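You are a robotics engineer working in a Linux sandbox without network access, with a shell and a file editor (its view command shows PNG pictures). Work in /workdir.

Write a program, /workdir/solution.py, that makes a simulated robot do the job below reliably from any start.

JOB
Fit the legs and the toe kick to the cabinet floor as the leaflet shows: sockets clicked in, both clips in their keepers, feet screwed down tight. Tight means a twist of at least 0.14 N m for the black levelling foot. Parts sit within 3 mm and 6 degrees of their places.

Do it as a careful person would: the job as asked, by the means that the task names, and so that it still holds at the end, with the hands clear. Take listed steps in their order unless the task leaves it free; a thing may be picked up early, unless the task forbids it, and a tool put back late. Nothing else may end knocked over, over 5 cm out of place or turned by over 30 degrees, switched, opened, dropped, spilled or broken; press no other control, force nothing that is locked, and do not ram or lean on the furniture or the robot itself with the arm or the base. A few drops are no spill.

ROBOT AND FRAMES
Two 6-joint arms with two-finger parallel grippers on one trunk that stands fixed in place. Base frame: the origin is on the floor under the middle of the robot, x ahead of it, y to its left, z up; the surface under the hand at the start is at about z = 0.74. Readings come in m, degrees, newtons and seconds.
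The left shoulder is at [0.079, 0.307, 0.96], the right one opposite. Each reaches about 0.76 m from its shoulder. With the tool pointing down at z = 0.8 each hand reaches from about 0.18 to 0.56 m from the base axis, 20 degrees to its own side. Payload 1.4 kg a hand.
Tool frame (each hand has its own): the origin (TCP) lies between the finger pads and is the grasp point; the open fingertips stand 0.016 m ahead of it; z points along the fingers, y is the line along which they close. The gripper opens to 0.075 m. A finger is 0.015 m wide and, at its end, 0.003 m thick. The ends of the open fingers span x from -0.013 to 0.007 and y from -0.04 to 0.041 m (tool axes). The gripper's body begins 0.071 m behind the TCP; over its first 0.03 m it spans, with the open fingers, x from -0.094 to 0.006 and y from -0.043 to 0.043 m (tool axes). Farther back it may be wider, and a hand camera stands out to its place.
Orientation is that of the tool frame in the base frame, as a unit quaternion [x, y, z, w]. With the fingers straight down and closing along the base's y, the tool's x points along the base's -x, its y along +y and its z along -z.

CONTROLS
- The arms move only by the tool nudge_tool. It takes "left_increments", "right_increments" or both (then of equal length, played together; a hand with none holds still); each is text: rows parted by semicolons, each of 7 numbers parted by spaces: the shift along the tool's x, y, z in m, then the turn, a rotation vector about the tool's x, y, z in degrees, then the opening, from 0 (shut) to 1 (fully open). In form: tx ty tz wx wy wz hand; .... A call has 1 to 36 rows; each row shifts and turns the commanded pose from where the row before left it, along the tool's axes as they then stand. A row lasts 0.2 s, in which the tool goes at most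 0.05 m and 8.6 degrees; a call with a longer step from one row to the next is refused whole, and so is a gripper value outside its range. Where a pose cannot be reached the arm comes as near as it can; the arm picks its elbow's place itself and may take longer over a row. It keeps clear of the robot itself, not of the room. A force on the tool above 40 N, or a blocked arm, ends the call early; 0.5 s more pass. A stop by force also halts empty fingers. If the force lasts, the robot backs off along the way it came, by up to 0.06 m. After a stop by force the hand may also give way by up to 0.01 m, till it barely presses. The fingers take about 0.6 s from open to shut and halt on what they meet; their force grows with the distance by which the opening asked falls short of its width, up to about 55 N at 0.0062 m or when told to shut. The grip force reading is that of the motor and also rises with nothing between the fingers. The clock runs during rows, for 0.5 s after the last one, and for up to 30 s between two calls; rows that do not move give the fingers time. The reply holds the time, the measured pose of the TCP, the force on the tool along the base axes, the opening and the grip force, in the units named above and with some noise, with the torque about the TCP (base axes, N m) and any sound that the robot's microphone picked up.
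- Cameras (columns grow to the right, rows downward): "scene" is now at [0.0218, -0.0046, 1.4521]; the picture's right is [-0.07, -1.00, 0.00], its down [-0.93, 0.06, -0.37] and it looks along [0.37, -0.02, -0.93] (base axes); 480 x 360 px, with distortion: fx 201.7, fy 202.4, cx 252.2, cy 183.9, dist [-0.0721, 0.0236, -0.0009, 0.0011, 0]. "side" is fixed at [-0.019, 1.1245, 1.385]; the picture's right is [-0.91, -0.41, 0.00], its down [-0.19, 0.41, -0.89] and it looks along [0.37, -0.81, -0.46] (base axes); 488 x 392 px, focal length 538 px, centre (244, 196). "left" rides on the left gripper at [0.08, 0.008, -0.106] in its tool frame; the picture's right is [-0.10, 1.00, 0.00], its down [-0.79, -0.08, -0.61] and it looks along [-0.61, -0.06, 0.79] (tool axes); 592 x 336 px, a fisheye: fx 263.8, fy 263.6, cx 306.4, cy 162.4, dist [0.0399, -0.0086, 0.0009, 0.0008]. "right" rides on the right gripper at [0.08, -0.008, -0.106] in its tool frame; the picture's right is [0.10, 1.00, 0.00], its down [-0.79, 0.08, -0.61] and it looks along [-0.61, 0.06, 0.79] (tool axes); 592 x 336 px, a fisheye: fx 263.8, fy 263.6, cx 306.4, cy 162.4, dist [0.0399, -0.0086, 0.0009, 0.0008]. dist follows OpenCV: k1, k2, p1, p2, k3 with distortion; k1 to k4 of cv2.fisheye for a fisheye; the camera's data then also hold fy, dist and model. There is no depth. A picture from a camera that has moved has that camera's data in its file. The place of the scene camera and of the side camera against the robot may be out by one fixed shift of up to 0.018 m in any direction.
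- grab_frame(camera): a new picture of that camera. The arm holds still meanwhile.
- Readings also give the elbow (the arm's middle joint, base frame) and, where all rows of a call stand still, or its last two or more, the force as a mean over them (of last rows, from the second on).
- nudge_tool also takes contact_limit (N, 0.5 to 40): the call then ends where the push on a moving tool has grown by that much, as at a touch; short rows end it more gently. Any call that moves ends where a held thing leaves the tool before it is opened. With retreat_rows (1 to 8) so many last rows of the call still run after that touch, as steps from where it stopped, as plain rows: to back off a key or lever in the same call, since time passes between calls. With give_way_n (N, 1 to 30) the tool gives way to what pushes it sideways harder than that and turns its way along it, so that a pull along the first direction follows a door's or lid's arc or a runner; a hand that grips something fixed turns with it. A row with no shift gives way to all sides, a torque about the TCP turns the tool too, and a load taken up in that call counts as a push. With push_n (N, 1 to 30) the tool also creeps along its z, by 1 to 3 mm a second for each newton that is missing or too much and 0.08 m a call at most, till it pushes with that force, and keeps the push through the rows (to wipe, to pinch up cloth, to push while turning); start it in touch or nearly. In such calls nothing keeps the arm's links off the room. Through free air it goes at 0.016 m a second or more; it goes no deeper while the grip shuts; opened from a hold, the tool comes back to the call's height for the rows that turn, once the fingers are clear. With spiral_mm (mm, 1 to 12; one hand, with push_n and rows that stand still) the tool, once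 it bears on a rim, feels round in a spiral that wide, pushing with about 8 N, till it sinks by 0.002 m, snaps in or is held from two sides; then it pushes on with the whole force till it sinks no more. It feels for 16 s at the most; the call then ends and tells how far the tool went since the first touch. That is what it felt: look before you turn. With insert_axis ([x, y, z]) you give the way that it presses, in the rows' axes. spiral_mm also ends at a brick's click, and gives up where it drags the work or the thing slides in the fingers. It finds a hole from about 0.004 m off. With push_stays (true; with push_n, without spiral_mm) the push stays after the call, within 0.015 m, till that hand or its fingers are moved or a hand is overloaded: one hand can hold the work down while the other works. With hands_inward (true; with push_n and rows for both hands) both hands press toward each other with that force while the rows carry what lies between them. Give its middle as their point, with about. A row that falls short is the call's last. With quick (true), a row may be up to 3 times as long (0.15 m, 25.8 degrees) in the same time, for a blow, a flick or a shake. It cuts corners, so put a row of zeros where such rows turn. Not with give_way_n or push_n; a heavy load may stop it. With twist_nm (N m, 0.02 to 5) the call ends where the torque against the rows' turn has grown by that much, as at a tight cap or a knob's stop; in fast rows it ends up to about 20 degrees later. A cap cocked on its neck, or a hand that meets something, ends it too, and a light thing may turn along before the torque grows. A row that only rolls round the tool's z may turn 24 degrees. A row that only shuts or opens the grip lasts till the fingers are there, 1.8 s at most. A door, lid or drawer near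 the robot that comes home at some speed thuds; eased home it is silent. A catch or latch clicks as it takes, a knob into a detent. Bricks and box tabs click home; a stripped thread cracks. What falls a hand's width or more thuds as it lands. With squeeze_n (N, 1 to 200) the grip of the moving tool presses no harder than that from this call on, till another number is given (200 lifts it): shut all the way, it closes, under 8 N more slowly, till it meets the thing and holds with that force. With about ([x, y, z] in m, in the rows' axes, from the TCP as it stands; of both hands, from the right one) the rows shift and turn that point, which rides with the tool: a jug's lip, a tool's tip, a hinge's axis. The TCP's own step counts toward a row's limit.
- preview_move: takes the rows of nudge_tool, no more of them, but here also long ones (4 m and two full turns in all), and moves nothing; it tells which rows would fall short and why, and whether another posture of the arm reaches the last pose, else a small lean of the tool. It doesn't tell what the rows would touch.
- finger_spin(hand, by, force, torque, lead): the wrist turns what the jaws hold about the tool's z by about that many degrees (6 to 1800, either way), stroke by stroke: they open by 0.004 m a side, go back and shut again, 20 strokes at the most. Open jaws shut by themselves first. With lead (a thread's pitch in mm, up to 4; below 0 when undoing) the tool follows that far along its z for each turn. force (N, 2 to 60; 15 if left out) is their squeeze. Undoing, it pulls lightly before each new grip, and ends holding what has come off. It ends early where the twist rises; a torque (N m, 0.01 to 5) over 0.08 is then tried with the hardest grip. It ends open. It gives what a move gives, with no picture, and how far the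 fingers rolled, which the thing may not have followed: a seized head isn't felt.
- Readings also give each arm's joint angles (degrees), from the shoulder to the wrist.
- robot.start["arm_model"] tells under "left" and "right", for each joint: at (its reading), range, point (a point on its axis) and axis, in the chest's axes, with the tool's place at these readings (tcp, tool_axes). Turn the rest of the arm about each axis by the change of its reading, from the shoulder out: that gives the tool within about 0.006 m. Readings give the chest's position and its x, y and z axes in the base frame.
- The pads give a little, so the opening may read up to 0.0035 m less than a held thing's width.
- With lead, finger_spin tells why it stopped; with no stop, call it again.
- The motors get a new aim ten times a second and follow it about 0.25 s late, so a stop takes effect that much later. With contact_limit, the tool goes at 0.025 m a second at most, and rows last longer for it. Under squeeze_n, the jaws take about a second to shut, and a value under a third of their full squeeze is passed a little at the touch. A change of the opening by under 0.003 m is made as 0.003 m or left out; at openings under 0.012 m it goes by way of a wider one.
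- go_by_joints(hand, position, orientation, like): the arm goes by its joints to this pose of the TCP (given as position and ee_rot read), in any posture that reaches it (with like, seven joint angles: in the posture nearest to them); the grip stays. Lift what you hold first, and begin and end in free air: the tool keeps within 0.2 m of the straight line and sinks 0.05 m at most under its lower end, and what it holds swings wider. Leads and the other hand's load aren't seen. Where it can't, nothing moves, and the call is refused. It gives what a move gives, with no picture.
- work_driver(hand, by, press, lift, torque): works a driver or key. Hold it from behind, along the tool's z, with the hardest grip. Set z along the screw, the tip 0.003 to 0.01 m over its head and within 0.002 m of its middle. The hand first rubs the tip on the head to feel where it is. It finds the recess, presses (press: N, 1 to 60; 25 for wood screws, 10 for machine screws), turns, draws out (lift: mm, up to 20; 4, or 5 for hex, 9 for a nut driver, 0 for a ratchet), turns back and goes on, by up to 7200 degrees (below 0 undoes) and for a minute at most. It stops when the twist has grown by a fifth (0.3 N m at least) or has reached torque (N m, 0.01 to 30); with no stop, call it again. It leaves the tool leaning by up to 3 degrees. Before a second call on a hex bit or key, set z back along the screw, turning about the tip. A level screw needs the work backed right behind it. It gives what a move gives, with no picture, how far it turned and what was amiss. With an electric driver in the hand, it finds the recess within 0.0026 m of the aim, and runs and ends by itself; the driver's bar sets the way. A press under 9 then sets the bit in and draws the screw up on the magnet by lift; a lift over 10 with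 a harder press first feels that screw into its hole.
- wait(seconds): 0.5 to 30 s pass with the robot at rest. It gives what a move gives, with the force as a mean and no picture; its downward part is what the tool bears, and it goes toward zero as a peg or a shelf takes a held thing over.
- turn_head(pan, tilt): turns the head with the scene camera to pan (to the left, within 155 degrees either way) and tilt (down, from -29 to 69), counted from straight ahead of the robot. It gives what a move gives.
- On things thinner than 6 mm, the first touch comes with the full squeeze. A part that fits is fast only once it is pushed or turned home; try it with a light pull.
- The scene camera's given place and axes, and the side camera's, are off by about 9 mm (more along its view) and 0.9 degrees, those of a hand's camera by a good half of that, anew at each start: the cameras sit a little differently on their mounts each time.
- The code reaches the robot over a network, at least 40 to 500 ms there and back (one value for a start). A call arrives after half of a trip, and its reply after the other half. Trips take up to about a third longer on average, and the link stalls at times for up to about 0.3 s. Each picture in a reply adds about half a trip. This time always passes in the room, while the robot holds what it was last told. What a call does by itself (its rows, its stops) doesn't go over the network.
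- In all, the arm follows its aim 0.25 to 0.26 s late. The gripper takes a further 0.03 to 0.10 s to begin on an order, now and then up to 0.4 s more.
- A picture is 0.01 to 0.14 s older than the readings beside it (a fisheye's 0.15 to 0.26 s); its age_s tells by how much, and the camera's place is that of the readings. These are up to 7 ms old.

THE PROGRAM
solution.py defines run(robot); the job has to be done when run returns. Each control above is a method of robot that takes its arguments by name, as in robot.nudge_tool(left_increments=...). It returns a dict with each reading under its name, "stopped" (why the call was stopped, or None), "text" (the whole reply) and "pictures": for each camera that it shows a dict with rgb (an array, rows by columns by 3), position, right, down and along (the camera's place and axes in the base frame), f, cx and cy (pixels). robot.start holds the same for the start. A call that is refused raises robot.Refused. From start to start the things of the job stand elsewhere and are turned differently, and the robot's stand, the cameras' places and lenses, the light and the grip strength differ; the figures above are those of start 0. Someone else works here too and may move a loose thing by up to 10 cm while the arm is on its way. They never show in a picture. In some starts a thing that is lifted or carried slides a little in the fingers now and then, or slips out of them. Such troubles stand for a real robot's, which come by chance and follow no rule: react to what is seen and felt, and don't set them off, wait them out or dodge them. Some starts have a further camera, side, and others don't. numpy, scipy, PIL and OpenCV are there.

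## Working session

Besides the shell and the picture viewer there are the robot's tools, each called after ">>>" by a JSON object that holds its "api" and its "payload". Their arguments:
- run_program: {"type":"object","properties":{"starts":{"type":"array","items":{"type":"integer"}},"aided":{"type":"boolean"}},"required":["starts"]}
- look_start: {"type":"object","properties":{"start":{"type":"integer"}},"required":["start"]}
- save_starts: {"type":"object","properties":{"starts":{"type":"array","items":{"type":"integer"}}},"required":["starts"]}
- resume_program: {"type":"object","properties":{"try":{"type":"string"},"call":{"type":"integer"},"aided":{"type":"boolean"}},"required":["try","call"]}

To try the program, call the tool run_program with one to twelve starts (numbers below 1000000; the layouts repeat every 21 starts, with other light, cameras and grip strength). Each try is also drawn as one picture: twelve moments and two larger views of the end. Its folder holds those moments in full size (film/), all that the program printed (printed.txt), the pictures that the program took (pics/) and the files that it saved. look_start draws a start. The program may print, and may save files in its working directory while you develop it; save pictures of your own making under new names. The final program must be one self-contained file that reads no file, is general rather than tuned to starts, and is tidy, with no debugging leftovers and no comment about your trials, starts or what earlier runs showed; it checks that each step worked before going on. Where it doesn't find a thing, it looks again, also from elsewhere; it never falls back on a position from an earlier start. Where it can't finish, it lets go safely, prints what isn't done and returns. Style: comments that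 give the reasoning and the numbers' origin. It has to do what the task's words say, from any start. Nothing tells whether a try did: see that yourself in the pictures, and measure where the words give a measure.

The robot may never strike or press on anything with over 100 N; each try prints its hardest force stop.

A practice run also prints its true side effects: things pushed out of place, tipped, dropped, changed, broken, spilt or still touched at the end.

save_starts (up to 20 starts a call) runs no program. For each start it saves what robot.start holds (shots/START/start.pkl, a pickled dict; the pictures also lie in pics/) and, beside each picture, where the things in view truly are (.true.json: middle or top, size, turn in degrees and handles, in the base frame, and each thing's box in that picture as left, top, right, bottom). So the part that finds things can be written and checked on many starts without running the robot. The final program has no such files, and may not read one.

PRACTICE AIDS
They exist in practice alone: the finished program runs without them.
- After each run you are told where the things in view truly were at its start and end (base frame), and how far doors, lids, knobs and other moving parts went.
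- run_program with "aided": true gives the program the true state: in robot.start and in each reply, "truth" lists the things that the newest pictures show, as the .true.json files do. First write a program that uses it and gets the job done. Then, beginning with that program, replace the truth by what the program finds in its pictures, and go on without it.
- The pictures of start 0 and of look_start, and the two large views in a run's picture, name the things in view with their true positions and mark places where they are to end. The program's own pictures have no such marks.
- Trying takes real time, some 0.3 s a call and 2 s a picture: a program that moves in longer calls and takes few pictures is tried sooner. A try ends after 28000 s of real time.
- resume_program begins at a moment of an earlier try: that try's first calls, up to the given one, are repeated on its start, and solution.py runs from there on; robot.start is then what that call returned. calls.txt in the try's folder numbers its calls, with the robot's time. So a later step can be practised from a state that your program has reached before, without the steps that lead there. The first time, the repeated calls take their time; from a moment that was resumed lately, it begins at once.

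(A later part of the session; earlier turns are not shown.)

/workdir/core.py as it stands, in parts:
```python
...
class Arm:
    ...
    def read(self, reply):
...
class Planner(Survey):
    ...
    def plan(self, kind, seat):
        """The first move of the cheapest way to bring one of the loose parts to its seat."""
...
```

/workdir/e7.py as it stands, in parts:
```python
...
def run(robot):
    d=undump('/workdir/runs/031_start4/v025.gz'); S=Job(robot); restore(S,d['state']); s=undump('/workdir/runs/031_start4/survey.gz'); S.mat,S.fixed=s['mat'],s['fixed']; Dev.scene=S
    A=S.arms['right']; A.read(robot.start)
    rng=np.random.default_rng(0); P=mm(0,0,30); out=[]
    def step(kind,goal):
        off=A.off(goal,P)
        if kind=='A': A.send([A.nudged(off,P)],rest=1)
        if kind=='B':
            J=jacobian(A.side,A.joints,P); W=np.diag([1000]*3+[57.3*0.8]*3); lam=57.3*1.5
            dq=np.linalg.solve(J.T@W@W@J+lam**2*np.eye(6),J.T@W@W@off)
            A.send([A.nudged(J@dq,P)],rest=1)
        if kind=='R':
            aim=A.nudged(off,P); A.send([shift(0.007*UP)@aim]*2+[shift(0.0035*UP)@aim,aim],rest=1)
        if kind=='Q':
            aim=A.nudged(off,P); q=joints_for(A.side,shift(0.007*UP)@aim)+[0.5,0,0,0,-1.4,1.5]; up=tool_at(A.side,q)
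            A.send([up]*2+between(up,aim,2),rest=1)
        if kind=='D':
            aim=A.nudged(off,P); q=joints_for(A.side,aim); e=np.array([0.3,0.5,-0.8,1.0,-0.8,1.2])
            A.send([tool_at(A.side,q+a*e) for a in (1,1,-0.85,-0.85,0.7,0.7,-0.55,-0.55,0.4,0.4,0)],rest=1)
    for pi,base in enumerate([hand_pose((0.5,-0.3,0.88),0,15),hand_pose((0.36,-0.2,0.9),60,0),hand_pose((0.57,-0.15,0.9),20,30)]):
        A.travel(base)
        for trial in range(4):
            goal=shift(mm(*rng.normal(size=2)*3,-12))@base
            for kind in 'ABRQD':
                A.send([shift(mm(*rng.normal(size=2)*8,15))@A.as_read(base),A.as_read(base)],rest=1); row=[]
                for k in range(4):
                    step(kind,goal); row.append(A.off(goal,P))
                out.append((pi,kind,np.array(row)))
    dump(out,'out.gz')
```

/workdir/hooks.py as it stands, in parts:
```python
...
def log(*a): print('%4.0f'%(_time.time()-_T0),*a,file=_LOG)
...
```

```bash
cd /workdir; cat > t36.py <<'E'
import re,glob,sys,numpy as np
np.set_printoptions(precision=1,suppress=True,linewidth=200)
def vecs(l): return [np.array(x.split(),float) for x in re.findall(r'\[([^\]]*)\]',l.replace(',',' '))]
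KIND=sys.argv[2] if len(sys.argv)>2 else 'socket'
for d in sorted(glob.glob('runs/%s*'%sys.argv[1])):
    L=open(d+'/log.txt').read().split('\n'); kind=None; w=s=None; plan=''
    for i,l in enumerate(L):
        if '== STEP' in l: kind=l.split()[3]
        if ' plan ' in l: plan=l
        if kind!=KIND: continue
        if '>> watch' in l and 'TRUE' in l: w=vecs(l); s=None
        if 'settle' in l and w: s=l
        if '>>   work' in l and w and s:
            v=vecs(l); so=vecs(s)
            print(d[5:],' '.join(plan.split('->')[1].split()[:3]),'g'+plan.split(' g')[1][:6],'bias',w[0]-w[2],'settle',s.split()[2][0],so[0],'-> z %.1f'%v[0][2],v[0][:2],'F%.0f'%v[2][2]); w=None
E
python3 t36.py 031 | grep -v start0 | sed 's/  */ /g; s/\[ /[/g; s/ \]/]/g;s/031_start//'
```

```text
1 lean22 room21 roll-19 g12 w0. bias [-0.7 0.4 0.5] settle F [2.8 0.7 -0.1] -> z 9.5 [-1.7 -2.1] F12
1 lean22 room21 roll-19 g12 w0. bias [0.2 1.4 -0.7] settle T [0.4 0.1 -0.1] -> z 8.5 [1.9 -4.3] F11
1 lean22 room21 roll-19 g12 w0. bias [-0.4 1.6 -0.2] settle F [1.9 1.8 3.1] -> z 6.8 [-0.1 -3.4] F16
1 lean22 room21 roll-19 g12 w0. bias [-0.2 0.5 -0.3] settle T [0.8 -0.2 -0.8] -> z 5.8 [-1.2 -1.5] F2
1 lean22 room21 roll-19 g12 w0. bias [0. 1.4 -0.6] settle F [3.4 2.2 3.2] -> z 6.6 [3.4 -4.8] F17
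1 lean22 room21 roll-19 g12 w0. bias [-0.6 1. -0.5] settle F [-3.3 -2. -2.6] -> z 8.3 [-1.7 -2.7] F11
1 lean15 room13 roll-19 g11 w0. bias [-0.9 1.3 0.5] settle F [-1.1 0.3 -0.5] -> z 1.2 [0.8 -1.] F2
10 lean22 room18 roll10 g12 w0. bias [0.4 1.3 0.6] settle F [-5.5 2.7 -3.8] -> z 2.7 [-0.3 -1.1] F2
10 lean15 room10 roll-106 g46 w0. bias [0.4 -0.6 -0.5] settle F [-0.6 0.2 -0.5] -> z 7.2 [2.7 -3.] F10
10 lean15 room10 roll-106 g46 w0. bias [-0.7 -0.1 -0.3] settle T [-0.2 0. 0.2] -> z 7.6 [1.7 -4.5] F7
10 lean15 room10 roll-106 g46 w0. bias [-0.5 -0.7 -0.2] settle F [0.8 0.7 2.3] -> z 7.6 [1.7 -2.2] F12
10 lean15 room10 roll-106 g46 w0. bias [-0.1 -0.6 -0.6] settle F [1.3 0.6 2.7] -> z 0.0 [1.8 0.7] F5
10 lean45 room14 roll35 g54 w0. bias [0.3 0.7 0.2] settle F [0.2 1.1 1.] -> z -1.0 [1.4 0.3] F1
10 lean37 room25 roll-31 g14 w0. bias [-0.4 1.6 0.5] settle T [-0.3 0.2 0.7] -> z 8.9 [-1.8 2.8] F18
10 lean37 room25 roll-31 g14 w0. bias [0.1 2.5 0.6] settle T [-0.1 0.4 -0.7] -> z 7.6 [1.1 -4.3] F23
10 lean37 room25 roll-31 g14 w0. bias [-0.1 2. -0.1] settle T [0.4 0.1 0.6] -> z -0.2 [-0.8 -0.8] F3
11 lean30 room29 roll-76 g52 w0. bias [0.4 -0.2 0.2] settle T [0.4 -0.6 0.8] -> z 1.6 [-1.7 -0.5] F2
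11 lean7 room20 roll-25 g10 w0. bias [0.5 1.6 -2.4] settle T [0.4 -0.7 -0.1] -> z -0.0 [0.9 2.2] F2
2 lean7 room22 roll-31 g10 w0. bias [0.7 -1.7 -1.2] settle F [-0.4 -0.4 -1.4] -> z 9.0 [-2.6 2.8] F9
2 lean7 room22 roll-31 g10 w0. bias [0.2 -1.5 -0.4] settle T [0. 0.6 -0.1] -> z 1.2 [-0.4 0.1] F1
2 lean7 room22 roll8 g8 w0.0 bias [-0.6 -1.2 0.1] settle T [0.3 -0.5 1.2] -> z 0.8 [0.8 -1.5] F2
3 lean15 room19 roll14 g11 w0. bias [-0.3 1. -0.6] settle T [0.1 0.4 1.3] -> z 1.1 [-1.7 1.2] F2
3 lean15 room16 roll-22 g11 w0. bias [-0.3 -0.2 0.] settle T [-0.6 -0.5 0.1] -> z 8.2 [-0.5 4.3] F12
3 lean15 room16 roll-22 g11 w0. bias [0.7 0.1 0.] settle F [1.5 0.5 1.7] -> z 0.7 [-1.2 -1.8] F0
3 lean7 room31 roll18 g10 w0. bias [-0.4 1.6 0.2] settle T [0.3 0.2 0.2] -> z 1.4 [-0.4 1.5] F2
3 lean0 room27 roll-27 g9 w0.0 bias [-0.7 0.6 0.3] settle T [0.1 0.5 0.9] -> z 1.0 [0.6 1.] F7
4 lean15 room10 roll108 g46 w0. bias [0.7 1.5 -0.6] settle F [-1.5 0.3 -1.] -> z 7.6 [-0.7 0.5] F10
4 lean15 room10 roll108 g46 w0. bias [1.2 0.7 -0.9] settle T [0.5 -0.5 0.6] -> z -0.8 [-2. -0.2] F3
4 lean7 room16 roll-11 g10 w0. bias [0. 0.9 -0.9] settle F [2.6 0.5 -0.1] -> z 6.6 [2. -2.] F14
4 lean7 room16 roll-11 g10 w0. bias [1.1 1.4 -1.4] settle F [0.7 -0.5 1.6] -> z 6.9 [1.4 -1.9] F10
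4 lean7 room16 roll-11 g10 w0. bias [-0.1 1.7 -1.7] settle T [-0.4 -0.1 -0.] -> z -0.1 [-0.6 0.8] F0
4 lean15 room18 roll-45 g11 w0. bias [0.1 2.5 -1.] settle T [0.1 0.1 0.5] -> z 9.0 [-1.3 -0.6] F12
4 lean15 room18 roll-45 g11 w0. bias [-0.1 2.2 -0.1] settle T [-0. 0.5 -0.8] -> z 8.2 [4.8 -2.] F9
4 lean15 room18 roll-45 g11 w0. bias [-0.2 1.8 -1.] settle F [0.6 0.9 -0.1] -> z 0.5 [0.2 -0.] F1
4 lean0 room32 roll-15 g9 w0.0 bias [-0.4 0.9 -1.3] settle F [0.4 0.6 0.2] -> z 3.9 [-0.8 0.6] F2
5 lean23 room19 roll14 g12 w0. bias [-0.2 1.1 -0.2] settle F [-0. -0.3 -0.6] -> z -0.2 [-1.1 -1.5] F1
5 lean30 room16 roll-23 g13 w0. bias [-0.4 1.1 0.3] settle T [-0.3 -0.7 -1.] -> z 2.4 [0.7 -2.] F7
6 lean15 room11 roll-21 g11 w0. bias [0.5 -0.3 0.3] settle T [0. -0.7 0.3] -> z 3.8 [0.9 -0.8] F1
6 lean30 room26 roll-79 g52 w0. bias [2.8 -0.1 -1.3] settle T [-0.3 -0.2 -1.] -> z 7.3 [-2.2 1.4] F12
6 lean30 room26 roll-79 g52 w0. bias [2.1 -0.2 -1.6] settle F [1. -0.3 -0.4] -> z 2.4 [0.2 -0.4] F2
6 lean0 room24 roll-25 g9 w0.0 bias [-0.3 0. 0.4] settle F [2.1 0.5 1.4] -> z 2.7 [0.6 0.7] F2
6 lean0 room31 roll19 g9 w0.0 bias [0.9 2.4 -1.3] settle F [1.2 -0.4 0.9] -> z 8.7 [3.6 -0.5] F16
6 lean0 room31 roll19 g9 w0.0 bias [0.1 1.9 -0.6] settle T [-0.3 0. -1.3] -> z 8.9 [-2.8 2.6] F11
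6 lean0 room31 roll19 g9 w0.0 bias [0.4 1.7 -1.1] settle T [-0.6 -0.1 -0.6] -> z 8.0 [1.9 3.2] F18
6 lean0 room31 roll19 g9 w0.0 bias [0. 1.5 -1.] settle T [0.3 0.5 -1.3] -> z 7.9 [2.1 6.2] F17
6 lean0 room31 roll19 g9 w0.0 bias [0.2 2.1 -0.8] settle T [-0.5 0.6 -1.5] -> z 3.6 [0.8 0.5] F2
7 lean15 room21 roll-7 g11 w0. bias [-0.8 2.1 -1.1] settle F [0.7 0.8 1.8] -> z 0.1 [0.1 0.2] F4
7 lean37 room15 roll-31 g14 w0. bias [-0.8 2.3 -0.8] settle F [-1.9 -2.2 -3.3] -> z 6.7 [-0.5 -4.5] F12
7 lean37 room15 roll-31 g14 w0. bias [-0.5 3.2 -0.8] settle F [-0.3 0.8 -1.] -> z 6.7 [-0.5 -4.2] F10
7 lean37 room15 roll-31 g14 w0. bias [-0.7 3.2 -1.] settle F [0.7 2.5 2.1] -> z 5.9 [-0.1 -2.2] F14
7 lean37 room15 roll-31 g14 w0. bias [-0.4 3.6 -1.3] settle F [-0.5 1.4 -0.9] -> z 6.9 [0.2 -4.4] F11
7 lean37 room15 roll-31 g14 w0. bias [-0.9 4. -1.3] settle F [1.7 2.8 1.5] -> z 1.4 [-0.2 1.3] F2
7 lean0 room31 roll-9 g9 w0.0 bias [-0.3 1.7 -1.4] settle T [0.2 -0.2 1.3] -> z 8.4 [1.8 -2.7] F13
7 lean0 room31 roll-9 g9 w0.0 bias [-0.4 0.6 -1.] settle T [-0.5 -0.5 -1.4] -> z 8.1 [0.2 5.4] F14
7 lean0 room31 roll-9 g9 w0.0 bias [-1. 0.8 -1.] settle T [-0. 0.7 -1.] -> z 8.9 [-1.4 2.] F12
7 lean0 room31 roll-9 g9 w0.0 bias [0.4 1.5 -0.9] settle T [-0.6 0.1 -0.1] -> z 7.8 [0.7 1.5] F12
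7 lean0 room31 roll-9 g9 w0.0 bias [-0.7 1.6 -0.8] settle T [-0.1 -0.2 0.1] -> z 8.1 [3.9 -3.3] F16
7 lean0 room31 roll-9 g9 w0.0 bias [-0.9 1.2 -1.2] settle F [0.1 -0.4 -0.3] -> z 8.1 [-1.2 1.8] F16
7 lean0 room31 roll-9 g9 w0.0 bias [-0.8 1.3 -0.7] settle T [0.2 0.2 -1.4] -> z 8.3 [1.4 5.9] F15
7 lean0 room31 roll-9 g9 w0.0 bias [0. 2.5 -1.1] settle F [-0.1 -0. 0.4] -> z 1.6 [-0.6 0.9] F3
7 lean15 room19 roll-40 g11 w0. bias [0. 1.9 -1.5] settle F [-1.6 0.3 -2.] -> z 8.3 [1.7 -0.9] F7
7 lean15 room19 roll-40 g11 w0. bias [-0.4 1.6 -0.8] settle F [1. 1.1 0.7] -> z 7.9 [6.3 -8.4] F15
7 lean15 room19 roll-40 g11 w0. bias [0.2 1.7 -0.9] settle F [-1.5 -2.3 -2.5] -> z 3.3 [-0.4 0.1] F1
9 lean23 room9 roll101 g45 w0. bias [0.7 0. -1.7] settle T [0.4 0.2 -0.] -> z 7.5 [-2.5 -2.7] F10
9 lean23 room9 roll101 g45 w0. bias [0.5 0.1 -1.] settle F [-1.6 0.1 -2.8] -> z 0.5 [-2.6 -0.4] F2
9 lean15 room19 roll-12 g11 w0. bias [-0.4 1. -0.2] settle F [0.9 0. -0.2] -> z 8.9 [-1.5 1.7] F15
9 lean15 room19 roll-12 g11 w0. bias [0. 0.3 0.] settle F [-1.2 0.2 -0.6] -> z 1.9 [-0.1 -0.8] F0
9 lean15 room10 roll-44 g11 w0. bias [0.1 1.4 0.] settle T [-0.6 -0.4 1.3] -> z 1.2 [-0.1 0.3] F7
9 lean0 room29 roll-15 g9 w0.0 bias [-0.7 0.8 -0.4] settle T [0.7 0.2 0.1] -> z 0.9 [0.6 1.3] F4
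```

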